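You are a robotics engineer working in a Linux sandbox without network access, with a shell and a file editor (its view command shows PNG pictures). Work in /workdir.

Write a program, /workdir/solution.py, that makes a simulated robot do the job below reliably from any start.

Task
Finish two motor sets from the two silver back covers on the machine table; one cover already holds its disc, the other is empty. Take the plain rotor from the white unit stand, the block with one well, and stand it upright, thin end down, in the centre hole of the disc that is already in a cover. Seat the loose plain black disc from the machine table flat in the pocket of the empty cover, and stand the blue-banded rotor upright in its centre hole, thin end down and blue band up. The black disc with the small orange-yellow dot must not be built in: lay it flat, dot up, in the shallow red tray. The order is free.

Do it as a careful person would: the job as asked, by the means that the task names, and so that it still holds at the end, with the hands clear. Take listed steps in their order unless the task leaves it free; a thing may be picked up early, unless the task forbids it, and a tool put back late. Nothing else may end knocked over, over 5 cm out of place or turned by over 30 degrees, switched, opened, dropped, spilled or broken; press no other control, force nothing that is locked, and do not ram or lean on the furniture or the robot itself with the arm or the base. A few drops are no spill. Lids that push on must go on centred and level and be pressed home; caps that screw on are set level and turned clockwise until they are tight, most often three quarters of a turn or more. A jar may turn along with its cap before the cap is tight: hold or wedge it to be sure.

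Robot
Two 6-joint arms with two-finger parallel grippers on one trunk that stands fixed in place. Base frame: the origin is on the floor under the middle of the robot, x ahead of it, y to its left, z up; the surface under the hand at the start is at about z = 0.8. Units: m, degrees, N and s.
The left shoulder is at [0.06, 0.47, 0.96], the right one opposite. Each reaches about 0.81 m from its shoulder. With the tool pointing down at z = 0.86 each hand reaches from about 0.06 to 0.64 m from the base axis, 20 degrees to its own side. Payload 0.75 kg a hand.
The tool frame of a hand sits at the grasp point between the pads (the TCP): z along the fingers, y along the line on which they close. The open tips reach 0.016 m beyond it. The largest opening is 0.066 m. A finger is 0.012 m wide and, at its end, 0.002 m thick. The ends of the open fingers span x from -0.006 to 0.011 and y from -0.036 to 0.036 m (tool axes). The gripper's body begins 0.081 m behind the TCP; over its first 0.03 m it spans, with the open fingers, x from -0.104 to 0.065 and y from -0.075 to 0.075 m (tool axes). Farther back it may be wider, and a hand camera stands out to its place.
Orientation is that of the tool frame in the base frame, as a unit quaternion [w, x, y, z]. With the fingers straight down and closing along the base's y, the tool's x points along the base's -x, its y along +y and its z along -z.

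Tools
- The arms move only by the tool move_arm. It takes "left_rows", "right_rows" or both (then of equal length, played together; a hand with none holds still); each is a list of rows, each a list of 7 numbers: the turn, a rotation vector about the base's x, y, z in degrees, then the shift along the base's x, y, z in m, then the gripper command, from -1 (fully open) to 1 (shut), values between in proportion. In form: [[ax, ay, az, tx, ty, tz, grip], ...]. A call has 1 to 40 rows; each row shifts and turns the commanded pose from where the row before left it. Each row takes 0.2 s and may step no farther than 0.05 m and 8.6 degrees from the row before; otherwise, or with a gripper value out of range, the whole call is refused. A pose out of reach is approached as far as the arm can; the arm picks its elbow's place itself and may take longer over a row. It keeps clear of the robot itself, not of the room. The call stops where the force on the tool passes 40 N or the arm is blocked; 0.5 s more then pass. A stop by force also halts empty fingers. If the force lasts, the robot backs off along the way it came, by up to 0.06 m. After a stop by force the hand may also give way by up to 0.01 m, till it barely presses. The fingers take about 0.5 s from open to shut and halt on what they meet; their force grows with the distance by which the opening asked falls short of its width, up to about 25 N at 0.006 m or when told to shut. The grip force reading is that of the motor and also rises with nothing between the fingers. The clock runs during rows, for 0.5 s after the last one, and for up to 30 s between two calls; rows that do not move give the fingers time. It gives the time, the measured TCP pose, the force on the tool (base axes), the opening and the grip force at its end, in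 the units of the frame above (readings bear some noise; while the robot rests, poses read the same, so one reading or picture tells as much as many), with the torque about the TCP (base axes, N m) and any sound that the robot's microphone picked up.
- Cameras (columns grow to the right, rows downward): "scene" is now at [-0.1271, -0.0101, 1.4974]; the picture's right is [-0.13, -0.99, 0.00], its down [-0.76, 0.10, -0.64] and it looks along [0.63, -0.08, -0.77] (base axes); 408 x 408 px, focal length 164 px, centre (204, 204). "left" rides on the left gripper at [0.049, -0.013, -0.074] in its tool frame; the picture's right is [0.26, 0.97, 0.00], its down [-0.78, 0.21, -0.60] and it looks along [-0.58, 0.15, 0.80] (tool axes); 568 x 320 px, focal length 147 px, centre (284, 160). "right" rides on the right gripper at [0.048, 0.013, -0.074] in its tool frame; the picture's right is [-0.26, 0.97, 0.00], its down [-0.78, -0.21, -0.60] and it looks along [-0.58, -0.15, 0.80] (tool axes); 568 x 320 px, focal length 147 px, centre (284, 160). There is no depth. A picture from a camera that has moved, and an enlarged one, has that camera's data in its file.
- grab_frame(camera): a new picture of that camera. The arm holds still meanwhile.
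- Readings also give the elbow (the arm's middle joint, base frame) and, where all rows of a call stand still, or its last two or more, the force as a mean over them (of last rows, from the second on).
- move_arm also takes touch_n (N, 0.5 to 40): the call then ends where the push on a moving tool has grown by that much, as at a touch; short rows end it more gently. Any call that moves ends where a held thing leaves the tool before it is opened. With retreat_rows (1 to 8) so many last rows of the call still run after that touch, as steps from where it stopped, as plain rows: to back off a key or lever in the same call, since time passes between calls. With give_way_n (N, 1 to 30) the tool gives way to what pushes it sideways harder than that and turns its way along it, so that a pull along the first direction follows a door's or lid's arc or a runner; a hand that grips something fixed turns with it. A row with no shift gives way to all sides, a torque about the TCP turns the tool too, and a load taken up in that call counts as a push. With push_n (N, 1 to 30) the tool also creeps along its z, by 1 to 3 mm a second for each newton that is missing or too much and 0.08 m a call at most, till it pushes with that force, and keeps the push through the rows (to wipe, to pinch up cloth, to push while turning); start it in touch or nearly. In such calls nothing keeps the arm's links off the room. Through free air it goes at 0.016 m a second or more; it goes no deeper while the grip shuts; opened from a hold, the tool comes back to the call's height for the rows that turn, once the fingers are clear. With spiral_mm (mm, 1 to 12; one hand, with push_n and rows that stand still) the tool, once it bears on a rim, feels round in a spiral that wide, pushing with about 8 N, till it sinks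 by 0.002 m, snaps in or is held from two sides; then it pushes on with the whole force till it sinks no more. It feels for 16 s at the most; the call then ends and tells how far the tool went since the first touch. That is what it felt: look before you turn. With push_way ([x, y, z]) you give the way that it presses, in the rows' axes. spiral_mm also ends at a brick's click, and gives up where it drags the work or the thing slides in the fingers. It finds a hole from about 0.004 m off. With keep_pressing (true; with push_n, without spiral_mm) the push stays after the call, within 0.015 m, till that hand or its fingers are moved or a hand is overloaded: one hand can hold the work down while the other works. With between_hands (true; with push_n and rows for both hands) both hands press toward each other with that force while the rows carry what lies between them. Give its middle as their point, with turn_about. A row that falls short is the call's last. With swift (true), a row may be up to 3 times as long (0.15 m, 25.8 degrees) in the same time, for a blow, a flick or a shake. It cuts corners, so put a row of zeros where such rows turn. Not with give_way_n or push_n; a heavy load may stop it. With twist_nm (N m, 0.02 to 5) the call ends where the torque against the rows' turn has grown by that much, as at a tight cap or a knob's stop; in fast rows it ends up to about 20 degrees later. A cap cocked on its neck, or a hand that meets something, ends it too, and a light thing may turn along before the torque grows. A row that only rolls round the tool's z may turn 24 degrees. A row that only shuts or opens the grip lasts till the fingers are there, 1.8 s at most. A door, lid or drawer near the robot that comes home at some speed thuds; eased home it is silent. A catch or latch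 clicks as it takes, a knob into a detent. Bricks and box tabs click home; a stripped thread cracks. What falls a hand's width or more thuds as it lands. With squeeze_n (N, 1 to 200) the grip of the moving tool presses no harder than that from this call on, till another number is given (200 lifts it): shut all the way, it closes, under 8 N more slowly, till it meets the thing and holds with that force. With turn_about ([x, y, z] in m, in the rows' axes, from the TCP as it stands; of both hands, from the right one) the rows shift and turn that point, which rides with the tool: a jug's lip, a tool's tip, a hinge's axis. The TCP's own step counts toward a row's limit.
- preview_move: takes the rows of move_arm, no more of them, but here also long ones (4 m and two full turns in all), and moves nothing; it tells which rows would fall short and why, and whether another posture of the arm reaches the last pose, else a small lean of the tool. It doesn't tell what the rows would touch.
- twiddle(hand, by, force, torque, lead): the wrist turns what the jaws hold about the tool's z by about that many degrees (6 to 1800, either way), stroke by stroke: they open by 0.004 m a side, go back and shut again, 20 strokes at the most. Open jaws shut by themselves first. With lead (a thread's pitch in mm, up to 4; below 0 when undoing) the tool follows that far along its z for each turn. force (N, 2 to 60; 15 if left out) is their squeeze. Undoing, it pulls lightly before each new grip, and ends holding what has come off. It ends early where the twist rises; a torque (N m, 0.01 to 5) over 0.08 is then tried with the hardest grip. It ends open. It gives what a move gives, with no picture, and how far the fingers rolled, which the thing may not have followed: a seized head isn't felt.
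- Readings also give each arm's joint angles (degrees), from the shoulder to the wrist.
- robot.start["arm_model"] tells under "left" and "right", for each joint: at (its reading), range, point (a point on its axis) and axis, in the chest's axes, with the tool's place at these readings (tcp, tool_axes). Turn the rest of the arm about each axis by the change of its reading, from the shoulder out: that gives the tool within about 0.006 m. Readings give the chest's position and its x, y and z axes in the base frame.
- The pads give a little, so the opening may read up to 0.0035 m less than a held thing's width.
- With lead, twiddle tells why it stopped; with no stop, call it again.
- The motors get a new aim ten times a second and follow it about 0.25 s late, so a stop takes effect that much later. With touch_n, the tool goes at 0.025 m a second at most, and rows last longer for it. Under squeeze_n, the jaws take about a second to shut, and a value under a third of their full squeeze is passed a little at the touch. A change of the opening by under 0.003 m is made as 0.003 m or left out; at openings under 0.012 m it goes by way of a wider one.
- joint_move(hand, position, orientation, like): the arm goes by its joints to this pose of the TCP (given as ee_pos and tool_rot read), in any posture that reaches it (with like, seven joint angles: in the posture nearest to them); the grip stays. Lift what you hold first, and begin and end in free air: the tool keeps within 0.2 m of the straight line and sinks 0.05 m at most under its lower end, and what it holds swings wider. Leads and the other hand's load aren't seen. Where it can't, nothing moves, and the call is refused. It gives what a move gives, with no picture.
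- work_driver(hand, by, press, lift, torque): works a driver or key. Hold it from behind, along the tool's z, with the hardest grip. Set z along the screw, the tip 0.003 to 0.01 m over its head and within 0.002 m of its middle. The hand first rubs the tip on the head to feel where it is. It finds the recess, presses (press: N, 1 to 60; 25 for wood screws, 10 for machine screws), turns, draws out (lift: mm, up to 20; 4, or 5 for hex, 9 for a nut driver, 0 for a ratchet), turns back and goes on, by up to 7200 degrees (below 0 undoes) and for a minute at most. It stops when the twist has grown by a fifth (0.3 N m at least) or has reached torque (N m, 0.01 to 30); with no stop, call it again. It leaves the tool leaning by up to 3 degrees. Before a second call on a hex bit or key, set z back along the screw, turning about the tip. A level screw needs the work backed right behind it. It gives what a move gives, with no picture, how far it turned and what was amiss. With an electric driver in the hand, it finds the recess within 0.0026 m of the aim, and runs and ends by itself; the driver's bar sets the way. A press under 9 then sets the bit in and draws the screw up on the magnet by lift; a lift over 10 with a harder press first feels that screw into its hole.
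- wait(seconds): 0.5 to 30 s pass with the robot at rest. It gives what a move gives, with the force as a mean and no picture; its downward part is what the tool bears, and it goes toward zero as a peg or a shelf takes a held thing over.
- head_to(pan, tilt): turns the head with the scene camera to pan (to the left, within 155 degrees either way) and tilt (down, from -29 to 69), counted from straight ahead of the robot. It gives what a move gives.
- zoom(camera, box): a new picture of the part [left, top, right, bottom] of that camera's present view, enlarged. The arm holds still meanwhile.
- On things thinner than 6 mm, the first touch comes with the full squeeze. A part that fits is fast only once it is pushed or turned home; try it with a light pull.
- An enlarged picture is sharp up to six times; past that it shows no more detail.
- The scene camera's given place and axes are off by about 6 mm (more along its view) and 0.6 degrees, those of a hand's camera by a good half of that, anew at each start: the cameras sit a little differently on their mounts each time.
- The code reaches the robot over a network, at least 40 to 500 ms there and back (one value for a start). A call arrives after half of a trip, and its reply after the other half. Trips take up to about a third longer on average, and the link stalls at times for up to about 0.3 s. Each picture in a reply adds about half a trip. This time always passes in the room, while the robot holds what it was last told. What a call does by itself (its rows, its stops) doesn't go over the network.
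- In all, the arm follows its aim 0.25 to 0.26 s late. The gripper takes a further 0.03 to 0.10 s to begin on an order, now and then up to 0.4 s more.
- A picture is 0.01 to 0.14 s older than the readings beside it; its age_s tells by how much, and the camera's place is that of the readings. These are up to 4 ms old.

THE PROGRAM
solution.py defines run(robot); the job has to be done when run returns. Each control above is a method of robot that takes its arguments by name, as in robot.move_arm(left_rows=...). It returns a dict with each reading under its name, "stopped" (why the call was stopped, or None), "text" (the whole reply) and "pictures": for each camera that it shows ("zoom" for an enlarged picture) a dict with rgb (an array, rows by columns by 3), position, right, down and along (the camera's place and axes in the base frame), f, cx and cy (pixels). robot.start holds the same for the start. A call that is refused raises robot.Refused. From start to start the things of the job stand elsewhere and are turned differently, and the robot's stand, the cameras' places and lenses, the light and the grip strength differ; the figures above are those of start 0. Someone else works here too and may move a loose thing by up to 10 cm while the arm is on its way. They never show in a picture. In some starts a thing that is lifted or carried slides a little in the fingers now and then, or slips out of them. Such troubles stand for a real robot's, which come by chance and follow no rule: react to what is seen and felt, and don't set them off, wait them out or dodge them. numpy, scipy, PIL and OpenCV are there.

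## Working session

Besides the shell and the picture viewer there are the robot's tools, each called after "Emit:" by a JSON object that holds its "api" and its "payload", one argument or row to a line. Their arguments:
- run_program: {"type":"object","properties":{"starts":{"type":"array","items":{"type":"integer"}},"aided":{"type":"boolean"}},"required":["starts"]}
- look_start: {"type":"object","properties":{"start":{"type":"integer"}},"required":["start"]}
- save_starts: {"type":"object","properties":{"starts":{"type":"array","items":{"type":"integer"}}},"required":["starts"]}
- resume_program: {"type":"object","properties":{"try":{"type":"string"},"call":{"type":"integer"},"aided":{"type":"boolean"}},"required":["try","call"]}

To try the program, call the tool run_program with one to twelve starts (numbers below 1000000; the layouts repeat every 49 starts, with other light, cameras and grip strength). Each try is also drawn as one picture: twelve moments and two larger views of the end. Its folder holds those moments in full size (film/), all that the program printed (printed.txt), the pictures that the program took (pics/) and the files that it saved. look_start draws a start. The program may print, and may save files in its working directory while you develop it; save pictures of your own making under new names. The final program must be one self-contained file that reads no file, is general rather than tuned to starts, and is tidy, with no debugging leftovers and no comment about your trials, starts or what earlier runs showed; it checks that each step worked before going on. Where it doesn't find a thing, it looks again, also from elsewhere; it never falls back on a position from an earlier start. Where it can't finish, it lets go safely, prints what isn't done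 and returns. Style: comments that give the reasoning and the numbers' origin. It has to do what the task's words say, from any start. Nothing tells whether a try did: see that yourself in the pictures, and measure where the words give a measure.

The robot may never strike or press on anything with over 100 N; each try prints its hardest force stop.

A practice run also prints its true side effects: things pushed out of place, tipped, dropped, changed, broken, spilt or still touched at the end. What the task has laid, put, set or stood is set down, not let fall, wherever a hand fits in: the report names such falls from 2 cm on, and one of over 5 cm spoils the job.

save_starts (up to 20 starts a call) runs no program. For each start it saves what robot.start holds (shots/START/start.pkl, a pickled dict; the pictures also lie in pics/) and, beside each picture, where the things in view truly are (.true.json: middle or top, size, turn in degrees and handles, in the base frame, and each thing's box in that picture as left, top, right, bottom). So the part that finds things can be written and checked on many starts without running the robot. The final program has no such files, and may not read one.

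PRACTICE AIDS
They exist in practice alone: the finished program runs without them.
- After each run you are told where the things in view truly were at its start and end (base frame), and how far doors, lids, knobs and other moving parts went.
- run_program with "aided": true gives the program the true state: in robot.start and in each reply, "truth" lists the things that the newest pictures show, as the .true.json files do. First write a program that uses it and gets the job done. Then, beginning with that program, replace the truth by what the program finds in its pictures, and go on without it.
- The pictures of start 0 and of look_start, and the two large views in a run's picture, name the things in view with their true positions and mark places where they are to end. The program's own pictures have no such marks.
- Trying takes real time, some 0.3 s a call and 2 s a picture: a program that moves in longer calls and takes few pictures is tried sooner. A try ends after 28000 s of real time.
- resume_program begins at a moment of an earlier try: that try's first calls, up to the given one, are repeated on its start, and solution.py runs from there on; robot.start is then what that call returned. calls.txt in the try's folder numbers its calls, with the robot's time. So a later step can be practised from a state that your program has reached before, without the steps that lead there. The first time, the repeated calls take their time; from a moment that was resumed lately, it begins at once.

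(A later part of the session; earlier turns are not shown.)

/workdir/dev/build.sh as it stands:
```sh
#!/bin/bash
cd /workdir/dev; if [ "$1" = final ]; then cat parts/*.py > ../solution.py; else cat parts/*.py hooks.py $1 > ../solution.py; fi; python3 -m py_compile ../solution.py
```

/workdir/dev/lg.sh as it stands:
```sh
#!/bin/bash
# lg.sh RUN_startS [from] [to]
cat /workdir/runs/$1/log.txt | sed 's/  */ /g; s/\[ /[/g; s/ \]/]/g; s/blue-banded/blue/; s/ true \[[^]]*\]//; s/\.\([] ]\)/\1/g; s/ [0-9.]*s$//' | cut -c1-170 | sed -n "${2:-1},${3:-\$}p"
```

```bash
cd /workdir/dev; cat parts/80_job.py
```

```text
# ---------------------------------------------------------------- the job

class Job:
    """Takes, carries and sets down; every step is checked with a camera before the next."""

    ATTEMPTS, RETRIES, ROUNDS = 8, 5, 70    # grips on one thing, tries with one grip, steps in all
    # Places and headings of the left hand, mirrored for the right, that overlook half the table.
    LOOKOUTS = [((0.46, 0.24, 1.06), -50 * DEG), ((0.42, 0.12, 1.06), 0.0)]

    def __init__(self, robot):
        self.world = world = World(robot)
        self.planner, self.errors = Planner(world), (Trouble, robot.Refused)
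        # What goes where, in this order: no rotor stands in the way of the first one, and the
        # pocket is filled before the dotted disc passes over it and might fall in.
        self.anchors = {world.plain_rotor: world.built_in_disc, world.plain_disc: world.empty_cover,
                        world.dotted_disc: world.tray, world.blue_rotor: world.plain_disc}
        self.attempts, self.retries, self.searches = collections.Counter(), 0, 0
        self.relays = collections.Counter()     # tries left to take up a thing that fell into its berth

    def has_berth(self, thing):
        """Whether the place for a thing is known and, for the blue-banded rotor, built."""
        anchor = self.anchors[thing]
        return self.is_done(anchor) if anchor in self.anchors else anchor.is_known

    def is_done(self, thing):
        anchor = self.anchors[thing]
        if not thing.is_known or thing.holder or not self.has_berth(thing):
            return False
        pose = inverse(anchor.pose) @ thing.pose
        if anchor is self.world.tray:
            return Tray.holds(pose) and tilt_of(pose) < 4 * DEG
        if is_disc(thing):
            return thing.is_seated and thing.host is anchor
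        foot = apply(pose, Rotor.FOOT * UP)
        return np.hypot(*foot[:2]) < 4 * MM and foot[2] < -15 * MM and tilt_of(pose) < 6 * DEG

    def berth_of(self, thing):
        anchor = self.anchors[thing]
        if anchor is self.world.tray:
            places = apply(frame(axes=anchor.pose[:3, :3]), [(x * MM, y * MM, Tray.FLOOR + Disc.THICKNESS)
                                                             for x in (-22, 0, 22) for y in (-22, 0, 22)])
            return Berth(anchor, [frame(place, turn) for place in places for turn in HEADINGS], rise=45 * MM)
        if is_disc(thing):      # the pocket has no room for fingers, so they come to rest on its rim
            place, touching = (Cover.TOP - RIM_BELOW_TIPS + Disc.THICKNESS) * UP, (anchor,)
            return Berth(anchor, [frame(place, turn) for turn in HEADINGS], touching)
        place, touching = -(Cover.seat[2, 3] + Rotor.FOOT) * UP, (anchor, anchor.host)
        return Berth(anchor, [frame(place, turn) for turn in HEADINGS], touching, rise=45 * MM)

    def park(self, arm):
        """Beside the work, where the head sees past the arm."""
        place = 0.33, np.sign(arm.chain.shoulder[1]) * 0.44, 1.04
        if np.linalg.norm(arm.tool[:3, 3] - place) > 0.03:
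            self.planner.travel(arm, frame(place, attitude(0, 0)))

    def make_way(self, arm):
        for other in self.world.arms:
            if other is not arm:
                self.park(other)

    def take(self, thing, arm, grip, stance):
        world, part = self.world, inverse(grip)
        out = way_out(thing, thing.pose, thing.pose @ stance @ grip)

        def short_of_it(share, more=0.0):
            """The pose at which the thing would lie in a hand that is still on its way in."""
            return shifted(thing.pose, share * out + more * unit(out))

        arm.set_jaws(opening_for(thing))
        stands = [short_of_it(1, more) @ stance @ grip for more in (0.05, 0.025, 0)]
        self.planner.travel(arm, next((tool for tool in stands if arm.joints_for(tool) is not None), stands[-1]))
        world.measure_fingers(arm)
        world.confirm(arm, thing)
        world.look_round(arm, 2, thing)
        arm.line(part, short_of_it(1))
        world.confirm(arm, thing)
        arm.settle(part, short_of_it(1), spreads((1.5, 1.5, 3), (1.5, 1.5, 4)))
        out = way_out(thing, thing.pose, arm.tool)
        arm.line(part, short_of_it(0, 2 * MM), step=5 * MM)
        world.confirm(arm, thing)
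        arm.settle(part, thing.pose, spreads((1.2, 1.2, 0.8) if is_disc(thing) else 2, (1.5, 1.5, 4)))
        arm.set_jaws(0)
        # The jaws centre the thing. Its y is laid along them, as it can slide only across that.
        local = inverse(arm.tool) @ thing.pose
        across = unit(np.cross([0, 1, 0], local[:3, 2]))
        local = frame(local[:3, 3] * [1, 0, 1], np.c_[across, np.cross(local[:3, 2], across), local[:3, 2]])
        thing.put(arm.tool @ local, spreads((1, 0.5, 1), (1.5, 2, 0)), arm)
        arm.held, arm.held_width, self.retries = thing, 2 * thing.shape.RADIUS - 1.5 * MM, 0
        self.check_hold(arm)
        self.relays[thing] = 0

    def check_hold(self, arm):
        self.check_width(arm)
        self.world.confirm(arm, arm.held)

    def check_width(self, arm):
        """The pads give by up to 3.5 mm. A rotor that slides down is caught by its thin shaft."""
        thing, reading = arm.held, f"the fingers, which read {arm.opening / MM:.0f} mm"
        if abs(arm.opening - arm.held_width) < 4 * MM:
            return
        if not is_disc(thing) and arm.opening > 8 * MM:
            self.world.find_in_hand(arm)
            raise Trouble(f"the {thing.name} has slid in {reading}")
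        if thing is self.world.dotted_disc and thing.place[2] > TABLE_Z + 25 * MM:
            self.relays[thing] = 2      # even if it has landed in the tray, it is to be laid there
        if is_disc(thing):              # it may now hide the bearing
            self.world.empty_cover.bare_shape = Cover
        thing.lose()
        raise Trouble(f"the {thing.name} is not in {reading}")

    def lift(self, arm):
        """Straight up until the load is clear. Only a rotor in a hole has to keep its own line."""
        thing = arm.held
        if is_lying(thing, thing.pose) and thing.lowest < TABLE_Z + 4 * MM:
            shift = self.planner.way_in(arm, thing, thing.pose, inverse(thing.local))[1]
            if shift.any():
                arm.drag(shift)
        if is_disc(thing) or tilt_of(thing.pose) > 25 * DEG:
            way, tolerance = UP, spreads((3, 3, 0.3), (1, 1, 3))
        else:
            way, tolerance = thing.pose[:3, 2], spreads(0.1, (0.1, 0.1, 3))
        goal = shifted(thing.pose, self.planner.rise_to_clear(thing) * way)
        for _ in range(3):
            if thing.place[2] > goal[2, 3] - 7 * MM:
                return
            arm.line(thing.local, goal, 4 * MM, tolerance)
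        raise Trouble(f"the {thing.name} does not come up")

    def bring_over(self, arm, berth):
        """Carry the load to above a berth. Gives its pose there as a function of the height."""
        grip = inverse(arm.held.local)
        merit, choice = self.planner.best_choice(arm, arm.held, grip, berth)
        if merit == -np.inf:
            raise Trouble(f"the {arm.side} hand cannot set the {arm.held.name} down there")
        self.planner.travel(arm, berth.pose(choice, berth.rise) @ grip)
        return functools.partial(berth.pose, choice)

    def set_down(self, arm, berth):
        world, thing, host = self.world, arm.held, berth.anchor.host or berth.anchor

        def look():
            self.check_hold(arm)
            return world.confirm(arm, host)

        self.lift(arm)
        self.check_hold(arm)
        goal = self.bring_over(arm, berth)
        look()
        world.look_round(arm, 2, host)
        if not is_disc(thing):
            self.insert(arm, berth.anchor, goal, look)
            self.let_go(arm, host.pose @ Rotor.on_foot, spreads(0.5, (0.7, 0.7, 0)), host)
            world.confirm(arm, host)
            if not world.look(arm, thing):
                thing.lose()
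                raise Trouble(f"the {thing.name} is not seen upright in its cover")
            return
        arm.line(thing.local, goal(10 * MM))
        look()
        if host is world.tray:
            self.lower_disc(arm, goal, 4)
            self.let_go(arm, goal(0), spreads((4, 4, 1), (1, 1, 0)), host)
            world.confirm(arm, thing)
        else:
            self.lower_disc(arm, goal, 0.8)
            self.let_go(arm, host.pose @ Cover.seat, spreads((1.5, 1.5, 0), 0), host)
            self.check_seat(arm, thing)

    def lower_disc(self, arm, goal, play):
        """Centre it to within the play (mm) for where it passes a pocket's rim, and bring it to rest."""
        part = arm.held.local
        arm.settle(part, shifted(goal(2 * MM), 3.5 * MM * arm.arc(part)), spreads((play, play, 2), (1.5, 1.5, 4)), 8)
        for below in (1.5, 4, 8):
            arm.dip(part, goal(-below * MM))
            if arm.held.place[2] < goal(1.2 * MM)[2, 3]:
                break

    def check_seat(self, arm, disc):
        """A disc that has caught on the pocket's rim slopes by 10 degrees and lies 5 mm too high."""
        world, cover = self.world, disc.host
        world.belief.loosen(disc.name, spreads((1.5, 1.5, 3), (6, 6, 0)))
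        world.confirm(arm, cover)
        if not world.look(arm, disc):
            disc.lose()
            raise Trouble(f"the {disc.name} does not show in the pocket")
        if disc.local[2, 3] - Cover.seat[2, 3] < 2.5 * MM and tilt_of(disc.local) < 5 * DEG:
            disc.is_seated, cover.bare_shape = True, Cover
            disc.put(cover.pose @ Cover.seat, spreads((1.5, 1.5, 0.2), (0.1, 0.1, 0)), host=cover)
            world.look(arm, cover)

    def push_home(self, disc):
        """Look closely at a disc that lies over the pocket. If it has caught on the rim, the shut
        fingertips push its high edge toward the middle, where it drops in."""
        cover, height = disc.host, Cover.TOP + 4 * MM

        def point_at(*places):
            arm, axes = self.planner.pointer(places, (disc, cover))
            self.make_way(arm)
            self.planner.travel(arm, frame(places[0], axes) @ inverse(Gripper.POINT))
            return arm, Gripper.POINT @ frame(axes=axes.T)

        arm, _ = point_at(cover.place + 75 * MM * UP)
        self.check_seat(arm, disc)
        if not disc.is_seated:
            high = -unit(disc.pose[:3, 2] * [1, 1, 0])
            start = (disc.place - cover.place) * [1, 1, 0] + (Disc.RADIUS + 12 * MM) * high + height * UP
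            end = (Cover.POCKET - 3 * MM) * high + height * UP
            arm, tip = point_at(*(cover.place + place for place in (start + 30 * MM * UP, start, end)))
            self.world.confirm(arm, cover)
            arm.set_jaws(0)
            arm.line(tip, frame(cover.place + start))
            arm.settle(tip, frame(cover.place + start), spreads((3, 3, 1), 5))
            arm.line(tip, frame(cover.place + end), step=2 * MM)
            arm.line(tip, frame(cover.place + 75 * MM * UP))
            arm.set_jaws(opening_for(disc))
            disc.put(cover.pose @ Cover.seat, spreads((1.5, 1.5, 0), 0), host=cover)
            self.check_seat(arm, disc)

    def insert(self, arm, disc, goal, look):
        """Put the rotor's foot through the disc and on into the bearing in the pocket's floor."""
        world, rotor, cover, depth = self.world, arm.held, disc.host, Cover.seat[2, 3]

        def foot_to(height, back=0.0):
            """The foot, and its goal at a height over the disc's face, or farther back on its arc."""
            foot = rotor.local @ Rotor.foot
            return foot, shifted(goal(depth + height) @ Rotor.foot, aside * [1, 1, 0] + back * arm.arc(foot))

        def height():
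            return -arm.miss(arm.joints, *foot_to(0))[0][2]

        def look_twice():
            if not any([look(), world.look(None, cover)]):
                raise Trouble("no camera shows the hole")

        def enters(level, back):
            """Line up for a hole's mouth and dip into it; whether the foot gets past."""
            arm.settle(*foot_to(level - 0.5 * MM, back), spreads((0.6, 0.6, 1.5), (1.5, 1.5, 5)))
            for below in (4.5, 6, 9):
                arm.dip(*foot_to(level - below * MM))
                if height() < level - 2.5 * MM:
                    return True
            return False

        # The hand's camera is unsure along its line of sight, which the head sees from the side.
        # If the foot still lands on the hub, the hole is felt for all round; the foot's chamfer
        # finds it from 1.5 mm off.
        for aside in np.vstack([0 * UP, 0 * UP, 2.3 * MM * circle(6)[[0, 3, 1, 4, 2, 5]]]):
            arm.line(*foot_to(6 * MM))
            look_twice()
            if enters(0, 3.5 * MM):
                break
        else:
            raise Trouble("the rotor does not go into the disc")
        # The disc has 2 mm of play and now goes along with the foot, but the bearing is in the
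        # cover's middle. After a miss, the disc shows where the foot really is.
        aside = aside + cover.place - disc.place
        for around in np.vstack([0 * UP, 1.3 * MM * circle(4), 0 * UP]):
            if enters(-Disc.THICKNESS, 4.5 * MM):
                break
            arm.line(*foot_to(-5 * MM))
            world.belief.loosen(disc.name, disc.sliding(1.5, 0))
            look_twice()
            aside = (rotor.pose @ Rotor.foot)[:3, 3] + cover.place - 2 * disc.place + around
        else:
            raise Trouble("the rotor does not go into the bearing")
        for _ in range(3):
            arm.line(*foot_to(-depth - 3 * MM), step=3 * MM, learn=False)
            if height() < -depth + 4 * MM:
                return
        raise Trouble("the rotor does not go home")

    def let_go(self, arm, pose, sigma, host=None):
        """Open and draw back; the thing should then be at this pose, give or take sigma."""
        thing, arm.held = arm.held, None
        thing.put(pose, sigma, host=host)
        arm.set_jaws(opening_for(thing))
        arm.shift(way_out(thing, pose, arm.tool) + (30 * MM * UP if is_disc(thing) else 0), step=5 * MM)

    def put_aside(self, arm, berth=None):
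        """Lay what a hand holds on a free place of the table. This has to work even unseen."""
        thing = arm.held
        berth = berth or Berth(None, [pose for spare in self.planner.spare_berths(thing) for pose in spare.poses])
        self.lift(arm)
        goal = self.bring_over(arm, berth)
        self.check_width(arm)
        self.world.look_round(arm, 2)
        arm.line(thing.local, goal(10 * MM))
        arm.line(thing.local, goal(-4 * MM), step=3 * MM, learn=False)
        self.let_go(arm, goal(0), spreads(0.5, 0.3))
        self.world.belief.loosen(thing.name, thing.sliding(5, 5))

    def put_down_here(self, arm):
        """The last resort with a load: lower it where it is, until it meets something."""
        thing = arm.held
        with contextlib.suppress(*self.errors):
            arm.shift((TABLE_Z - thing.lowest) * UP, step=3 * MM, learn=False)
        with contextlib.suppress(*self.errors):
            self.let_go(arm, thing.pose, spreads(5, 5))
        thing.lose()

    def withdraw(self, arm):
        """Open an empty hand and draw it off whatever it is near: along its fingers, or else up."""
        if arm.grip > 0.9:
            arm.set_jaws(min(arm.opening + 14 * MM, 66 * MM))
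        for way in -arm.tool[:3, 2], UP:
            if self.planner.free_room(arm, arm.joints) < 10 * MM:
                with contextlib.suppress(Trouble):
                    arm.shift(52 * MM * way, step=5 * MM)

    def take_stock(self):
        """Clear the head's view and look at everything."""
        for arm in self.world.arms:
            self.withdraw(arm)
            self.park(arm)
            self.world.measure_fingers(arm)
        self.world.survey()

    def search_by_hand(self):
        """Look for what the head does not find from above either half of the table."""
        self.searches += 1
        for arm in self.world.arms:
            if len(self.world.known()) < len(self.world.things):
                side = np.sign(arm.chain.shoulder[1])
                place, heading = self.LOOKOUTS[self.searches % len(self.LOOKOUTS)]
                self.planner.travel(arm, frame(np.multiply(place, (1, side, 1)), attitude(side * heading, 30 * DEG)))
                self.world.look_round(arm, 3)
                self.world.survey(arm, recheck=False)
                self.park(arm)

    def go_on_with(self, arm):
        """After trouble with a thing in the hand: find its berth again, or else lay it aside."""
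        thing = arm.held
        self.check_width(arm)
        self.retries += 1
        if self.retries > self.RETRIES + 2:
            return self.put_down_here(arm)
        self.lift(arm)
        for eye in arm, None:
            if not self.has_berth(thing):
                self.world.survey(eye, recheck=False)
        if self.has_berth(thing) and self.retries < self.RETRIES:
            self.set_down(arm, self.berth_of(thing))
        else:
            self.put_aside(arm)

    def move(self, thing):
        """Bring a thing to its berth, or to where the other hand reaches it."""
        self.attempts[thing] += 1
        self.relays[thing] -= 1
        if thing.in_cover and thing.host is self.anchors[thing] and np.hypot(*thing.local[:2, 3]) < Cover.POCKET:
            return self.push_home(thing)
        berth = self.berth_of(thing)
        plan = self.planner.plan(thing, berth)
        if not plan:
            self.world.doubt(thing)
            raise Trouble(f"no hand can bring the {thing.name} to its place")
        (arm, grip, stance), spare = plan
        self.make_way(arm)
        self.take(thing, arm, grip, stance)
        if spare:
            self.put_aside(arm, spare)
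        else:
            self.set_down(arm, berth)

    def run(self):
        """Work until a look from the head shows all done, or nothing is left to try."""
        world, in_doubt = self.world, True
        for _ in range(self.ROUNDS):
            try:
                laden = next((arm for arm in world.arms if arm.held), None)
                if laden:
                    self.go_on_with(laden)
                    continue
                if in_doubt:
                    self.take_stock()
                ready = [thing for thing in self.anchors if thing.is_known and self.has_berth(thing)
                         and (self.relays[thing] > 0 or not self.is_done(thing)) and self.attempts[thing] < self.ATTEMPTS]
                if len(world.known()) < len(world.things) and self.searches < (1 if ready else 4):
                    self.search_by_hand()
                elif ready:
                    self.move(min(ready, key=lambda thing: self.attempts[thing] // 3))
                elif in_doubt:
                    break
                in_doubt = not ready
            except self.errors as trouble:
                print(trouble)
                in_doubt = True

    def wind_up(self):
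        """Leave nothing in the hands and say what is missing."""
        for arm in self.world.arms:
            if arm.held:
                with contextlib.suppress(*self.errors):
                    self.put_aside(arm)
            if arm.held:
                self.put_down_here(arm)
        for thing, anchor in self.anchors.items():
            if not self.is_done(thing):
                print(f"Not done: the {thing.name} is not seen in place in the {anchor.name}.")


def run(robot):
    job = Job(robot)
    try:
        job.run()
    finally:
        job.wind_up()
```

```bash
cd /workdir/dev; ./build.sh; cat hooks.py | head -120; cat st.sh sl.sh ins.sh
```

```text
# ================================================================ development only
import pickle, time, traceback, os
np.set_printoptions(suppress=True, linewidth=220, precision=1)
_LOG = None; _STATE = dict(truth=[], clock=0, n=0, calls=0); _U = np.repeat([MM, DEG], 3)
def _log(*a): print('%6.1f c%-3d' % (_STATE['clock'], _STATE['calls']), *a, file=_LOG, flush=True)
_NAMES = {'stand': 'white unit stand', 'tray': 'red reject tray', 'filled cover': 'back cover', 'empty cover': 'back cover', 'built-in disc': 'inertia disc',
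          'plain disc': 'inertia disc', 'dotted disc': 'test disc', 'plain rotor': 'rotor', 'blue-banded rotor': 'blue banded rotor'}
_OFF = {'stand': .034, 'tray': .015, 'filled cover': .012, 'empty cover': .012, 'built-in disc': -.0045, 'plain disc': -.0045, 'dotted disc': -.0032, 'plain rotor': .013, 'blue-banded rotor': .013}
def _err(thing):
    c = apply(thing.pose, _OFF[thing.name] * UP)
    T = [x for x in _STATE['truth'] if x['name'] == _NAMES[thing.name] and 'centre' in x]
    if not T: return 'at %s tilt %.1f' % (c * 1e3, tilt_of(thing.pose) / DEG)
    k = min(T, key=lambda x: np.linalg.norm(x['centre'] - c))
    return 'err %s tilt %.1f/%s true %s' % ((c - k['centre']) * 1e3, tilt_of(thing.pose) / DEG, k.get('tilt'), k['centre'])
class _Robot:
    def __init__(s, r): s.r = r; s.start = r.start; s.Refused = r.Refused
    def __getattr__(s, name):
        def call(**kw):
            r = getattr(s.r, name)(**kw); _STATE['calls'] += 1
            if 'truth' in r and r.get('pictures'):
                new = [x for x in r['truth'] if 'centre' in x]
                twin = lambda x, y: x['name'] == y['name'] and (x['name'] not in ('back cover', 'inertia disc') or np.linalg.norm(np.subtract(x['centre'], y['centre'])) < 0.06)
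                _STATE['truth'] = [x for x in _STATE['truth'] if not any(twin(x, y) for y in new)] + new
            _STATE['clock'] = r.get('clock', _STATE['clock']); _STATE['last'] = r
            return r
        return call
_best_fit = best_fit
def best_fit(view, outline_at, pose, spread, *a):
    f = _best_fit(view, outline_at, pose, spread, *a); _STATE['fit'] = (f, outline_at, pose, spread); return f
_measure = World.measure
def _m(self, view, eye, thing):
    t = time.process_time(); r = _measure(self, view, eye, thing); f, outline_at, pose, spread = _STATE['fit']; _STATE['n'] += 1
    _log('  v%03d' % _STATE['n'], eye.name, thing.name, 'HELD' if thing.holder else '', 'ok' if r else 'FAIL', 'f%d' % view.f,
         f and 'sup %.2f n %d sur %.1f' % (f.support, f.count, f.surprise), _err(thing), '%.1fs' % (time.process_time() - t))
    if eye.arm or thing.holder:
        im = np.clip(view.rgb, 0, 255).astype(np.uint8).copy()
        for P, c in ((pose, (0, 255, 0)), (f and f.pose, (255, 0, 0))):
            if P is not None:
                for p in in_picture(view, outline_at(P), P)[1]: im[int(round(p[1])), int(round(p[0]))] = c
        cv2.imwrite('v%03d.png' % _STATE['n'], im[:, :, ::-1])
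    if eye.arm or thing.holder or _STATE.get('saved') is not view or not r:
        _STATE['saved'] = view
        pickle.dump(dict(rgb=cv2.imencode('.png', np.clip(view.rgb, 0, 255).astype(np.uint8))[1], f=view.f, centre=view.centre, hidden=np.packbits(view.hidden), pose=pose, spread=spread, shape=thing.shape.__name__, name=thing.name, held=bool(thing.holder),
                     screens=self.screens(thing), fit=f and f.pose, ok=bool(r), eye=eye.name, read_pose=view.read_pose, truth=_STATE['truth'], joints=eye.arm and eye.arm.joints), open('v%03d.pkl' % _STATE['n'], 'wb'))
    return r
World.measure = _m
def _wrap(cls, name, after=None, before=None):
    old = getattr(cls, name)
    def new(self, *a, **k):
        if before: _log(before(self, *a, **k))
        r = old(self, *a, **k)
        if after: _log(after(self, r, *a, **k))
        return r
    setattr(cls, name, new)
_wrap(World, 'find', lambda s, r, v, e, t: 'find %s %s' % (t.name, 'MISSING' if t.base is None else '%s %s' % (t.shape.__name__, _err(t))))
_wrap(World, 'measure_fingers', lambda s, r, a: 'fingers %s %s %s' % (a.side, a in s.measured, s.belief[a.keys[2]] / _U))
def _F(s): return np.array(_STATE['last'][s.side + '_ft_force']).round().astype(int)
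_wrap(Arm, 'line', lambda s, r, p, g, *a, **k: ' line miss %s F %s over %.1f' % (-s.miss(s.joints, p, g)[0][:5] / _U[:5], _F(s), s.overload(s.joints)))
_wrap(Arm, 'edge_toward', lambda s, r, p, g, *a, **k: ' edge miss %s F %s' % (-s.miss(s.joints, p, g)[0][:5] / _U[:5], _F(s)))
_wrap(Arm, 'dip', lambda s, r, p, g: ' dip miss %s F %s' % (-s.miss(s.joints, p, g)[0][:5] / _U[:5], _F(s)))
_wrap(Planner, 'relieve', lambda s, r, a: ' relieved q %s over %.1f limit %.1f' % (a.joints / DEG, a.overload(a.joints), a.limit))
_follow = Arm.follow; _MOVES = []
def _f(self, path, learn=True):
    before = self.joints.copy(); full = np.vstack([before, path]); way = np.tanh((full[-1] - full[-2]) / (0.01 * DEG)); aim = self.chain.solve(shifted(self.chain.pose(self.aim(full[-1], way)), self.bias[:3]) @ frame(axes=rot(self.bias[3:])))
    _follow(self, path, learn)
    _MOVES.append(dict(side=self.side, mass=self.held.shape.MASS if self.held else 0, path=full, way=way, aim=aim, after=self.joints.copy(), F=_STATE['last'][self.side + '_ft_force'], learn=learn, call=_STATE['calls']))
    pickle.dump(_MOVES, open('moves.pkl', 'wb'))
Arm.follow = _f
_wrap(Arm, 'set_jaws', lambda s, r, o: ' jaws %.0f -> %.1f' % (o / MM, s.opening / MM))
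_wrap(Planner, 'travel', lambda s, r, a, g: ' travel %s to %s miss %s q %s zero %s' % (a.side, g[:3, 3] * 1e3, twist_between(g, a.tool) / _U, a.joints / DEG, a.belief[a.keys[0]] / DEG))
_wrap(Job, 'take', lambda s, r, t, a, g, st: 'taken; grip error %s' % (twist_between(g, inverse(t.local)) / _U), lambda s, t, a, g, st: 'TAKE %s %s lean %.0f' % (t.name, a.side, np.arccos(-g[2, 2]) / DEG))
_wrap(Job, 'set_down', None, lambda s, a, b: 'SET %s' % a.held.name)
_wrap(Job, 'check_seat', lambda s, r, a, d: 'seat %s %s' % (d.is_seated, d.local[:3, 3] / MM))
_wrap(Job, 'push_home', None, lambda s, d: 'PUSH')
_wrap(Job, 'put_aside', None, lambda s, a, b=None: 'ASIDE %s %s' % (a.held.name, b and b.poses[0][:3, 2:].T))
_wrap(Job, 'put_down_here', None, lambda s, a: 'HERE')
_wrap(Arm, 'drag', None, lambda s, d: 'DRAG %s' % (d / MM))
_wrap(Job, 'take_stock', lambda s, r: 'STOCK done %s' % [int(s.is_done(t)) for t in s.anchors])
_wrap(Job, 'search_by_hand', None, lambda s: 'SEARCH')
_print = print
def print(*a, **k):
    _print(*a, **k)
    if 'file' not in k: _log('PRINT', *a)
_run = run
def run(robot):
    global _LOG
    _LOG = open('log.txt', 'w'); t = time.time(); pickle.dump(robot.start, open('start.pkl', 'wb'))
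    try: _run(_Robot(robot))
    except Exception: _log(traceback.format_exc()); _print('CRASH', traceback.format_exc().splitlines()[-1])
    _log('END real %.0f cpu %.0f' % (time.time() - t, time.process_time()))
_wrap(World, 'find_in_hand', lambda s, r, a: 'INHAND %s local %s %s' % (a.held.name, a.held.local[:3, 3] / MM, _err(a.held)))
#!/bin/bash
# st.sh RUN : one line of events per start
for d in /workdir/runs/$1_start*; do r=$(basename $d); echo "$r: $(./lg.sh $r | awk '/TAKE/{printf " T:%s%s/%s%s", substr($4,1,1), substr($5,1,1), substr($6,1,1), $8} /SET/{printf " S"} / dip /{printf "."} /PUSH/{printf " PUSH"} /DRAG/{printf "d"} /DROP/{printf " DROP"} /HERE/{printf " HERE"} /ASIDE/{printf " ASIDE"} /SEARCH/{printf " SEARCH"} /INHAND/{printf " INHAND"} /STOCK/{printf " |"} /MISSING/{printf " miss:%s",$4} /PRINT/{printf " !"} /Traceback/{printf " CRASH"}')"; done
#!/bin/bash
for d in "$@"; do r=$(basename $d); [ -f $d/log.txt ] && ./lg.sh $r | awk -v r=$r '/TAKE/{n=$4" "$5} /taken/{t=$1;m=""} / line miss| travel |relieved| edge | dip /{m=m substr($3,1,1)} /left the tool|has slid|not in the fingers/{ if($1!=last && ($0 ~ /left the tool|has slid/ || prev !~ /provoked|left the tool/)) {print r, n, "dt", $1-t, m, $9,$10,$11; last=$1}} {prev=$0}'; done | cut -c1-100
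#!/bin/bash
for d in "$@"; do r=$(basename $d); [ -f $d/log.txt ] && ./lg.sh $r | awk -v r=$r 'function out(){if(on&&m!="")print r,n,q,m; on=0} /TAKE|STOCK|PRINT/{out()} /SET .*rotor/{out();on=1;n=$4;m="";q=""} on&&/ travel /&&q==""{s=$0; sub(/.* q /,"",s); sub(/ zero.*/,"",s); q=s} on&&/scene .*rotor HELD/{m=m ($8=="ok"?" H":" h")} on&&/ dip /{m=m "."} END{out()}'; done
```

Emit:
{"api": "run_program", "payload": {
  "starts": [32,33,34,35,36,37,38,39,51,52,53,61],
  "aided": true
}}

```text
start 32: the program ran to its end; ended at 284 s after 184 calls; force stops 0; side effects: none; picture: runs/032_start32/film.png
truly, at the start (base frame, m): rotor middle [0.477, 0.065, 0.912], turned -90.0 degrees; inertia disc bore top [0.415, 0.23, 0.798], turned -102.0 degrees; inertia disc middle [0.326, -0.228, 0.804], turned -167.0 degrees; back cover pocket top [0.437, -0.078, 0.813], turned 81.0 degrees; blue banded rotor middle [0.455, -0.252, 0.82], turned -90.0 degrees; inertia disc bore top [0.326, -0.228, 0.785], turned 16.0 degrees; test disc middle [0.306, 0.088, 0.806], turned 53.0 degrees; red reject tray top [0.637, -0.264, 0.803], turned -174.0 degrees; bench scale middle [0.41, -0.45, 0.809], turned -90.0 degrees; arbor press ram middle [0.66, -0.45, 1.123], slid to 0.0 (shut 0.0, open 0.039); back cover middle [0.437, -0.078, 0.812], turned 83.0 degrees; bench scale tare button middle [0.324, -0.505, 0.819], slid to -0.0 (shut 0.0, open 0.002); top drawer middle [0.436, 0.626, 0.637], slid to 0.0 (shut 0.0, open 0.34); red reject tray middle [0.637, -0.264, 0.815], turned -174.0 degrees; arbor press lever middle [0.666, -0.495, 1.228], turned to -0.0 degrees (shut 0.0, open 90.0); white unit stand middle [0.477, 0.065, 0.834], turned -90.0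 degrees
truly, at the end (base frame, m): rotor middle [0.414, 0.23, 0.88], turned 65.0 degrees; inertia disc bore top [0.414, 0.231, 0.798], turned -102.0 degrees; inertia disc middle [0.437, -0.078, 0.817], turned -152.0 degrees; back cover pocket top [0.437, -0.078, 0.813], turned 81.0 degrees; blue banded rotor middle [0.437, -0.077, 0.88], turned -53.0 degrees; inertia disc bore top [0.437, -0.078, 0.798], turned 31.0 degrees; test disc middle [0.63, -0.265, 0.81], turned 9.0 degrees; red reject tray top [0.637, -0.264, 0.803], turned -174.0 degrees; bench scale tare button middle [0.324, -0.505, 0.819], slid to -0.0 (shut 0.0, open 0.002); bench scale middle [0.41, -0.45, 0.809], turned -90.0 degrees; gauge measure button middle [0.345, -0.668, 0.842], slid to -0.0 (shut 0.0, open 0.004); inertia disc middle [0.414, 0.231, 0.817], turned -90.0 degrees; gauge probe middle [0.4, -0.744, 0.955], slid to -0.0 (shut 0.0, open 0.06); back cover middle [0.415, 0.23, 0.812], turned -90.0 degrees; arbor press ram middle [0.66, -0.45, 1.123], slid to 0.0 (shut 0.0, open 0.039); press power switch middle [0.576, 0.25, 0.844], turned to 90.0 degrees (shut 0.0, open 90.0)
truly, parts that move: arbor press ram slides from 0 (shut) to 39 (open) mm: 0 at the start, 0 to 0 on the way, 0 at the end; bench scale tare button slides from 0 (shut) to 2 (open) mm: -0 at the start, -0 to -0 on the way, -0 at the end; top drawer slides from 0 (shut) to 340 (open) mm: 0 at the start, 0 to 0 on the way, 0 at the end; arbor press lever turns from 0 (shut) to 90 (open) degrees: -0 at the start, -0 to -0 on the way, -0 at the end; gauge measure button slides from 0 (shut) to 4 (open) mm: -0 at the start, -0 to -0 on the way, -0 at the end; gauge probe slides from 0 (shut) to 60 (open) mm: -0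 at the start, -0 to -0 on the way, -0 at the end; press power switch turns from 0 (shut) to 90 (open) degrees: 90 at the start, 90 to 90 on the way, 90 at the end; index button slides from 0 (shut) to 4 (open) mm: -0 at the start, -0 to -0 on the way, -0 at the end
the right arm stopped: stopped in row 14 (right hand): the held thing left the tool; the commanded pose is now the measured one
the blue-banded rotor is not in the fingers, which read 0 mm

start 33: the program ran to its end; ended at 304 s after 181 calls; force stops 0; side effects: none; picture: runs/032_start33/film.png
truly, at the start (base frame, m): rotor middle [0.477, 0.065, 0.912], turned -90.0 degrees; inertia disc bore top [0.415, 0.23, 0.798], turned -102.0 degrees; inertia disc middle [0.372, -0.125, 0.804], turned 173.0 degrees; back cover pocket top [0.481, -0.069, 0.813], turned -93.0 degrees; blue banded rotor middle [0.455, -0.253, 0.82], turned -90.0 degrees; inertia disc bore top [0.372, -0.125, 0.785], turned -4.0 degrees; test disc middle [0.343, -0.03, 0.806], turned -41.0 degrees; red reject tray top [0.665, -0.219, 0.803], turned -115.0 degrees; back cover middle [0.481, -0.069, 0.812], turned -91.0 degrees; white unit stand middle [0.477, 0.065, 0.834], turned -90.0 degrees; top drawer middle [0.436, 0.626, 0.637], slid to 0.0 (shut 0.0, open 0.34); bench scale middle [0.41, -0.45, 0.809], turned -90.0 degrees; green rack middle [0.595, 0.01, 0.811], turned -90.0 degrees; bench scale tare button middle [0.324, -0.505, 0.819], slid to -0.0 (shut 0.0, open 0.002); red reject tray middle [0.665, -0.219, 0.815], turned -115.0 degrees
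truly, at the end (base frame, m): rotor middle [0.413, 0.229, 0.88], turned -14.0 degrees; inertia disc bore top [0.413, 0.23, 0.798], turned -102.0 degrees; inertia disc middle [0.483, -0.067, 0.817], turned 173.0 degrees; back cover pocket top [0.482, -0.068, 0.813], turned -92.0 degrees; blue banded rotor middle [0.482, -0.067, 0.88], turned 69.0 degrees; inertia disc bore top [0.483, -0.067, 0.798], turned -4.0 degrees; test disc middle [0.655, -0.242, 0.81], turned -72.0 degrees; red reject tray top [0.665, -0.219, 0.803], turned -115.0 degrees; bench scale tare button middle [0.324, -0.505, 0.819], slid to -0.0 (shut 0.0, open 0.002); bench scale middle [0.41, -0.45, 0.809], turned -90.0 degrees; gauge measure button middle [0.345, -0.668, 0.842], slid to -0.0 (shut 0.0, open 0.004); inertia disc middle [0.413, 0.23, 0.817], turned -90.0 degrees; back cover middle [0.413, 0.23, 0.812], turned -90.0 degrees; gauge probe middle [0.4, -0.744, 0.955], slid to -0.0 (shut 0.0, open 0.06); arbor press ram middle [0.66, -0.45, 1.123], slid to 0.0 (shut 0.0, open 0.039); press power switch middle [0.576, 0.25, 0.844], turned to 90.0 degrees (shut 0.0, open 90.0)
truly, parts that move: top drawer slides from 0 (shut) to 340 (open) mm: 0 at the start, 0 to 0 on the way, 0 at the end; bench scale tare button slides from 0 (shut) to 2 (open) mm: -0 at the start, -0 to -0 on the way, -0 at the end; gauge measure button slides from 0 (shut) to 4 (open) mm: -0 at the start, -0 to -0 on the way, -0 at the end; gauge probe slides from 0 (shut) to 60 (open) mm: -0 at the start, -0 to -0 on the way, -0 at the end; arbor press ram slides from 0 (shut) to 39 (open) mm: 0 at the start, 0 to 0 on the way, 0 at the end; arbor press lever turns from 0 (shut) to 90 (open) degrees: -0 at the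 start, -0 to -0 on the way, -0 at the end; gauge air valve turns from 0 (shut) to 90 (open) degrees: 0 at the start, 0 to 0 on the way, 0 at the end; press power switch turns from 0 (shut) to 90 (open) degrees: 90 at the start, 90 to 90 on the way, 90 at the end
the right camera does not show the dotted disc where it should be

start 34: the program ran to its end; ended at 311 s after 205 calls; force stops 0; side effects: none; picture: runs/032_start34/film.png
truly, at the start (base frame, m): rotor middle [0.477, 0.115, 0.912], turned -90.0 degrees; inertia disc bore top [0.415, 0.28, 0.798], turned -102.0 degrees; inertia disc middle [0.298, -0.075, 0.804], turned 8.0 degrees; back cover pocket top [0.442, -0.028, 0.813], turned 152.0 degrees; blue banded rotor middle [0.455, -0.203, 0.82], turned -90.0 degrees; inertia disc bore top [0.298, -0.075, 0.785], turned -169.0 degrees; test disc middle [0.336, 0.149, 0.806], turned -34.0 degrees; red reject tray top [0.66, -0.22, 0.803], turned -6.0 degrees; back cover middle [0.442, -0.028, 0.812], turned 154.0 degrees; white unit stand middle [0.477, 0.115, 0.834], turned -90.0 degrees; top drawer middle [0.436, 0.676, 0.637], slid to 0.0 (shut 0.0, open 0.34); bench scale middle [0.41, -0.4, 0.809], turned -90.0 degrees; bench scale tare button middle [0.324, -0.455, 0.819], slid to -0.0 (shut 0.0, open 0.002); green rack middle [0.595, 0.06, 0.811], turned -90.0 degrees
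truly, at the end (base frame, m): rotor middle [0.417, 0.278, 0.88], turned 52.0 degrees; inertia disc bore top [0.416, 0.278, 0.798], turned -102.0 degrees; inertia disc middle [0.443, -0.027, 0.817], turned -10.0 degrees; back cover pocket top [0.442, -0.028, 0.813], turned 152.0 degrees; blue banded rotor middle [0.443, -0.027, 0.88], turned 85.0 degrees; inertia disc bore top [0.443, -0.027, 0.798], turned 173.0 degrees; test disc middle [0.683, -0.202, 0.81], turned -64.0 degrees; red reject tray top [0.66, -0.22, 0.803], turned -6.0 degrees; bench scale tare button middle [0.324, -0.455, 0.819], slid to -0.0 (shut 0.0, open 0.002); bench scale middle [0.41, -0.4, 0.809], turned -90.0 degrees; gauge measure button middle [0.345, -0.618, 0.842], slid to -0.0 (shut 0.0, open 0.004); gauge probe middle [0.4, -0.694, 0.955], slid to -0.0 (shut 0.0, open 0.06); inertia disc middle [0.416, 0.278, 0.817], turned -90.0 degrees; back cover middle [0.417, 0.278, 0.812], turned -90.0 degrees; arbor press ram middle [0.66, -0.4, 1.123], slid to 0.0 (shut 0.0, open 0.039); press power switch middle [0.576, 0.3, 0.844], turned to 90.0 degrees (shut 0.0, open 90.0)
truly, parts that move: top drawer slides from 0 (shut) to 340 (open) mm: 0 at the start, 0 to 0 on the way, 0 at the end; bench scale tare button slides from 0 (shut) to 2 (open) mm: -0 at the start, -0 to -0 on the way, -0 at the end; gauge measure button slides from 0 (shut) to 4 (open) mm: -0 at the start, -0 to -0 on the way, -0 at the end; arbor press ram slides from 0 (shut) to 39 (open) mm: 0 at the start, 0 to 0 on the way, 0 at the end; arbor press lever turns from 0 (shut) to 90 (open) degrees: -0 at the start, -0 to -0 on the way, -0 at the end; gauge air valve turns from 0 (shut) to 90 (open) degrees: 0 at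 the start, 0 to 0 on the way, 0 at the end; balancer lid turns from 0 (shut) to 95 (open) degrees: -0 at the start, -0 to -0 on the way, -0 at the end; press power switch turns from 0 (shut) to 90 (open) degrees: 90 at the start, 90 to 90 on the way, 90 at the end

start 35: the program ran to its end; ended at 266 s after 170 calls; force stops 0; side effects: none; picture: runs/032_start35/film.png
truly, at the start (base frame, m): rotor middle [0.527, 0.065, 0.912], turned -90.0 degrees; inertia disc bore top [0.465, 0.23, 0.798], turned -102.0 degrees; inertia disc middle [0.36, -0.203, 0.804], turned -26.0 degrees; back cover pocket top [0.509, -0.152, 0.813], turned -30.0 degrees; blue banded rotor middle [0.505, -0.252, 0.82], turned -90.0 degrees; inertia disc bore top [0.36, -0.203, 0.785], turned 157.0 degrees; test disc middle [0.381, 0.045, 0.806], turned 53.0 degrees; red reject tray top [0.7, -0.251, 0.803], turned -64.0 degrees; back cover middle [0.509, -0.152, 0.812], turned -28.0 degrees; bench scale middle [0.46, -0.45, 0.809], turned -90.0 degrees; bench scale tare button middle [0.374, -0.505, 0.819], slid to -0.0 (shut 0.0, open 0.002); white unit stand middle [0.527, 0.065, 0.834], turned -90.0 degrees; arbor press ram middle [0.71, -0.45, 1.123], slid to 0.0 (shut 0.0, open 0.039); red reject tray middle [0.7, -0.251, 0.815], turned -64.0 degrees; top drawer middle [0.486, 0.626, 0.637], slid to 0.0 (shut 0.0, open 0.34); green rack middle [0.645, 0.01, 0.811], turned -90.0 degrees
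truly, at the end (base frame, m): rotor middle [0.465, 0.229, 0.88], turned -111.0 degrees; inertia disc bore top [0.465, 0.23, 0.798], turned -102.0 degrees; inertia disc middle [0.509, -0.151, 0.817], turned -42.0 degrees; back cover pocket top [0.509, -0.152, 0.813], turned -30.0 degrees; blue banded rotor middle [0.51, -0.151, 0.88], turned 69.0 degrees; inertia disc bore top [0.509, -0.151, 0.798], turned 141.0 degrees; test disc middle [0.679, -0.262, 0.81], turned 23.0 degrees; red reject tray top [0.7, -0.251, 0.803], turned -64.0 degrees; bench scale tare button middle [0.374, -0.505, 0.819], slid to -0.0 (shut 0.0, open 0.002); bench scale middle [0.46, -0.45, 0.809], turned -90.0 degrees; gauge measure button middle [0.395, -0.668, 0.842], slid to -0.0 (shut 0.0, open 0.004); inertia disc middle [0.465, 0.23, 0.817], turned -90.0 degrees; back cover middle [0.465, 0.23, 0.812], turned -90.0 degrees; arbor press ram middle [0.71, -0.45, 1.123], slid to 0.0 (shut 0.0, open 0.039); press power switch middle [0.626, 0.25, 0.844], turned to 90.0 degrees (shut 0.0, open 90.0); back cover middle [0.509, -0.152, 0.812], turned -28.0 degrees
truly, parts that move: bench scale tare button slides from 0 (shut) to 2 (open) mm: -0 at the start, -0 to -0 on the way, -0 at the end; arbor press ram slides from 0 (shut) to 39 (open) mm: 0 at the start, 0 to 0 on the way, 0 at the end; top drawer slides from 0 (shut) to 340 (open) mm: 0 at the start, 0 to 0 on the way, 0 at the end; gauge measure button slides from 0 (shut) to 4 (open) mm: -0 at the start, -0 to -0 on the way, -0 at the end; gauge probe slides from 0 (shut) to 60 (open) mm: -0 at the start, -0 to -0 on the way, -0 at the end; arbor press lever turns from 0 (shut) to 90 (open) degrees: -0 at the start, -0 to -0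 on the way, -0 at the end; press power switch turns from 0 (shut) to 90 (open) degrees: 90 at the start, 90 to 90 on the way, 90 at the end; index button slides from 0 (shut) to 4 (open) mm: -0 at the start, -0 to -0 on the way, -0 at the end

start 36: the program ran to its end; ended at 320 s after 192 calls; force stops 2, the hardest at 40 N; side effects: none; picture: runs/032_start36/film.png
truly, at the start (base frame, m): rotor middle [0.477, 0.015, 0.912], turned -90.0 degrees; inertia disc bore top [0.415, 0.18, 0.798], turned -102.0 degrees; inertia disc middle [0.303, -0.297, 0.804], turned -127.0 degrees; back cover pocket top [0.431, -0.178, 0.813], turned 138.0 degrees; blue banded rotor middle [0.455, -0.302, 0.82], turned -90.0 degrees; inertia disc bore top [0.303, -0.297, 0.785], turned 56.0 degrees; test disc middle [0.297, 0.025, 0.806], turned 21.0 degrees; red reject tray top [0.69, -0.286, 0.803], turned 29.0 degrees; bench scale middle [0.41, -0.5, 0.809], turned -90.0 degrees; back cover middle [0.431, -0.178, 0.812], turned 140.0 degrees; bench scale tare button middle [0.324, -0.555, 0.819], slid to -0.0 (shut 0.0, open 0.002); arbor press ram middle [0.66, -0.5, 1.123], slid to 0.0 (shut 0.0, open 0.039); top drawer middle [0.436, 0.576, 0.637], slid to 0.0 (shut 0.0, open 0.34); arbor press lever middle [0.666, -0.545, 1.228], turned to -0.0 degrees (shut 0.0, open 90.0); red reject tray middle [0.69, -0.286, 0.815], turned 29.0 degrees; white unit stand middle [0.477, 0.015, 0.834], turned -90.0 degrees
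truly, at the end (base frame, m): rotor middle [0.415, 0.179, 0.88], turned -169.0 degrees; inertia disc bore top [0.415, 0.18, 0.798], turned -102.0 degrees; inertia disc middle [0.432, -0.179, 0.817], turned -113.0 degrees; back cover pocket top [0.432, -0.18, 0.813], turned 137.0 degrees; blue banded rotor middle [0.432, -0.179, 0.88], turned 117.0 degrees; inertia disc bore top [0.432, -0.179, 0.798], turned 70.0 degrees; test disc middle [0.669, -0.296, 0.81], turned -23.0 degrees; red reject tray top [0.69, -0.286, 0.803], turned 29.0 degrees; bench scale tare button middle [0.324, -0.555, 0.819], slid to -0.0 (shut 0.0, open 0.002); bench scale middle [0.41, -0.5, 0.809], turned -90.0 degrees; gauge measure button middle [0.345, -0.718, 0.842], slid to -0.0 (shut 0.0, open 0.004); arbor press ram middle [0.66, -0.5, 1.123], slid to 0.0 (shut 0.0, open 0.039); inertia disc middle [0.415, 0.18, 0.817], turned -90.0 degrees; back cover middle [0.415, 0.18, 0.812], turned -90.0 degrees; back cover middle [0.432, -0.18, 0.812], turned 139.0 degrees; gauge probe middle [0.4, -0.794, 0.955], slid to -0.0 (shut 0.0, open 0.06)
truly, parts that move: bench scale tare button slides from 0 (shut) to 2 (open) mm: -0 at the start, -0 to -0 on the way, -0 at the end; arbor press ram slides from 0 (shut) to 39 (open) mm: 0 at the start, 0 to 0 on the way, 0 at the end; top drawer slides from 0 (shut) to 340 (open) mm: 0 at the start, 0 to 0 on the way, 0 at the end; arbor press lever turns from 0 (shut) to 90 (open) degrees: -0 at the start, -0 to -0 on the way, -0 at the end; gauge measure button slides from 0 (shut) to 4 (open) mm: -0 at the start, -0 to -0 on the way, -0 at the end; gauge probe slides from 0 (shut) to 60 (open) mm: -0 at the start, -0 to -0 on the way, -0 at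 the end; index button slides from 0 (shut) to 4 (open) mm: -0 at the start, -0 to -0 on the way, -0 at the end; back button slides from 0 (shut) to 4 (open) mm: -0 at the start, -0 to -0 on the way, -0 at the end
the right arm stopped: stopped in row 4 (right hand): the force on the tool passed its limit at 40 N (the readings are from after the stop); the commanded pose is now the measured one
the right arm stopped: stopped in row 4 (right hand): the force on the tool passed its limit at 40 N (the readings are from after the stop); the commanded pose is now the measured one
the right camera does not show the blue-banded rotor where it should be

start 37: the program ran to its end; ended at 254 s after 164 calls; force stops 0; side effects: none; picture: runs/032_start37/film.png
truly, at the start (base frame, m): rotor middle [0.477, 0.065, 0.912], turned -90.0 degrees; inertia disc bore top [0.415, 0.23, 0.798], turned -102.0 degrees; inertia disc middle [0.303, -0.165, 0.804], turned -52.0 degrees; back cover pocket top [0.444, -0.065, 0.813], turned 60.0 degrees; blue banded rotor middle [0.455, -0.253, 0.82], turned -90.0 degrees; inertia disc bore top [0.303, -0.165, 0.785], turned 131.0 degrees; test disc middle [0.303, 0.049, 0.806], turned -127.0 degrees; red reject tray top [0.665, -0.206, 0.803], turned -11.0 degrees; index button middle [0.572, 0.45, 0.839], slid to -0.0 (shut 0.0, open 0.004); top drawer middle [0.436, 0.626, 0.637], slid to 0.0 (shut 0.0, open 0.34); back cover middle [0.444, -0.065, 0.812], turned 62.0 degrees; bench scale middle [0.41, -0.45, 0.809], turned -90.0 degrees; bench scale tare button middle [0.324, -0.505, 0.819], slid to -0.0 (shut 0.0, open 0.002); white unit stand middle [0.477, 0.065, 0.834], turned -90.0 degrees
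truly, at the end (base frame, m): rotor middle [0.414, 0.229, 0.88], turned 66.0 degrees; inertia disc bore top [0.415, 0.229, 0.798], turned -102.0 degrees; inertia disc middle [0.444, -0.066, 0.817], turned -54.0 degrees; back cover pocket top [0.445, -0.066, 0.813], turned 59.0 degrees; blue banded rotor middle [0.445, -0.065, 0.88], turned 71.0 degrees; inertia disc bore top [0.444, -0.066, 0.798], turned 129.0 degrees; test disc middle [0.64, -0.203, 0.81], turned 162.0 degrees; red reject tray top [0.665, -0.206, 0.803], turned -11.0 degrees; bench scale tare button middle [0.324, -0.505, 0.819], slid to -0.0 (shut 0.0, open 0.002); bench scale middle [0.41, -0.45, 0.809], turned -90.0 degrees; gauge measure button middle [0.345, -0.668, 0.842], slid to -0.0 (shut 0.0, open 0.004); inertia disc middle [0.415, 0.229, 0.817], turned -90.0 degrees; gauge probe middle [0.4, -0.744, 0.955], slid to -0.0 (shut 0.0, open 0.06); back cover middle [0.415, 0.23, 0.812], turned -90.0 degrees; arbor press ram middle [0.66, -0.45, 1.123], slid to 0.0 (shut 0.0, open 0.039); press power switch middle [0.576, 0.25, 0.844], turned to 90.0 degrees (shut 0.0, open 90.0)
truly, parts that move: index button slides from 0 (shut) to 4 (open) mm: -0 at the start, -0 to -0 on the way, -0 at the end; top drawer slides from 0 (shut) to 340 (open) mm: 0 at the start, 0 to 0 on the way, 0 at the end; bench scale tare button slides from 0 (shut) to 2 (open) mm: -0 at the start, -0 to -0 on the way, -0 at the end; gauge measure button slides from 0 (shut) to 4 (open) mm: -0 at the start, -0 to -0 on the way, -0 at the end; gauge probe slides from 0 (shut) to 60 (open) mm: -0 at the start, -0 to -0 on the way, -0 at the end; arbor press ram slides from 0 (shut) to 39 (open) mm: 0 at the start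, 0 to 0 on the way, 0 at the end; arbor press lever turns from 0 (shut) to 90 (open) degrees: -0 at the start, -0 to -0 on the way, -0 at the end; back button slides from 0 (shut) to 4 (open) mm: -0 at the start, -0 to -0 on the way, -0 at the end
the right camera does not show the dotted disc where it should be

start 38: the program ran to its end; ended at 303 s after 195 calls; force stops 0; side effects: none; picture: runs/032_start38/film.png
truly, at the start (base frame, m): rotor middle [0.477, 0.065, 0.912], turned -90.0 degrees; inertia disc bore top [0.415, 0.23, 0.798], turned -102.0 degrees; inertia disc middle [0.342, -0.17, 0.804], turned -3.0 degrees; back cover pocket top [0.465, -0.066, 0.813], turned 171.0 degrees; blue banded rotor middle [0.455, -0.252, 0.82], turned -90.0 degrees; inertia disc bore top [0.342, -0.17, 0.785], turned 180.0 degrees; test disc middle [0.303, -0.013, 0.806], turned 156.0 degrees; red reject tray top [0.748, -0.252, 0.803], turned 75.0 degrees; arbor press ram middle [0.66, -0.45, 1.123], slid to 0.0 (shut 0.0, open 0.039); bench scale middle [0.41, -0.45, 0.809], turned -90.0 degrees; bench scale tare button middle [0.324, -0.505, 0.819], slid to -0.0 (shut 0.0, open 0.002); arbor press lever middle [0.666, -0.495, 1.228], turned to -0.0 degrees (shut 0.0, open 90.0); back cover middle [0.465, -0.066, 0.812], turned 173.0 degrees; top drawer middle [0.436, 0.626, 0.637], slid to 0.0 (shut 0.0, open 0.34); red reject tray middle [0.748, -0.252, 0.815], turned 75.0 degrees; gauge measure button middle [0.345, -0.668, 0.842], slid to -0.0 (shut 0.0, open 0.004)
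truly, at the end (base frame, m): rotor middle [0.415, 0.23, 0.88], turned 83.0 degrees; inertia disc bore top [0.415, 0.23, 0.798], turned -102.0 degrees; inertia disc middle [0.465, -0.065, 0.817], turned -4.0 degrees; back cover pocket top [0.465, -0.065, 0.813], turned 171.0 degrees; blue banded rotor middle [0.465, -0.065, 0.88], turned 84.0 degrees; inertia disc bore top [0.465, -0.065, 0.798], turned 179.0 degrees; test disc middle [0.72, -0.27, 0.81], turned 171.0 degrees; red reject tray top [0.748, -0.252, 0.803], turned 75.0 degrees; bench scale tare button middle [0.324, -0.505, 0.819], slid to -0.0 (shut 0.0, open 0.002); bench scale middle [0.41, -0.45, 0.809], turned -90.0 degrees; gauge measure button middle [0.345, -0.668, 0.842], slid to -0.0 (shut 0.0, open 0.004); inertia disc middle [0.415, 0.23, 0.817], turned -90.0 degrees; gauge probe middle [0.4, -0.744, 0.955], slid to -0.0 (shut 0.0, open 0.06); back cover middle [0.415, 0.23, 0.812], turned -90.0 degrees; arbor press ram middle [0.66, -0.45, 1.123], slid to 0.0 (shut 0.0, open 0.039); press power switch middle [0.576, 0.25, 0.844], turned to 90.0 degrees (shut 0.0, open 90.0)
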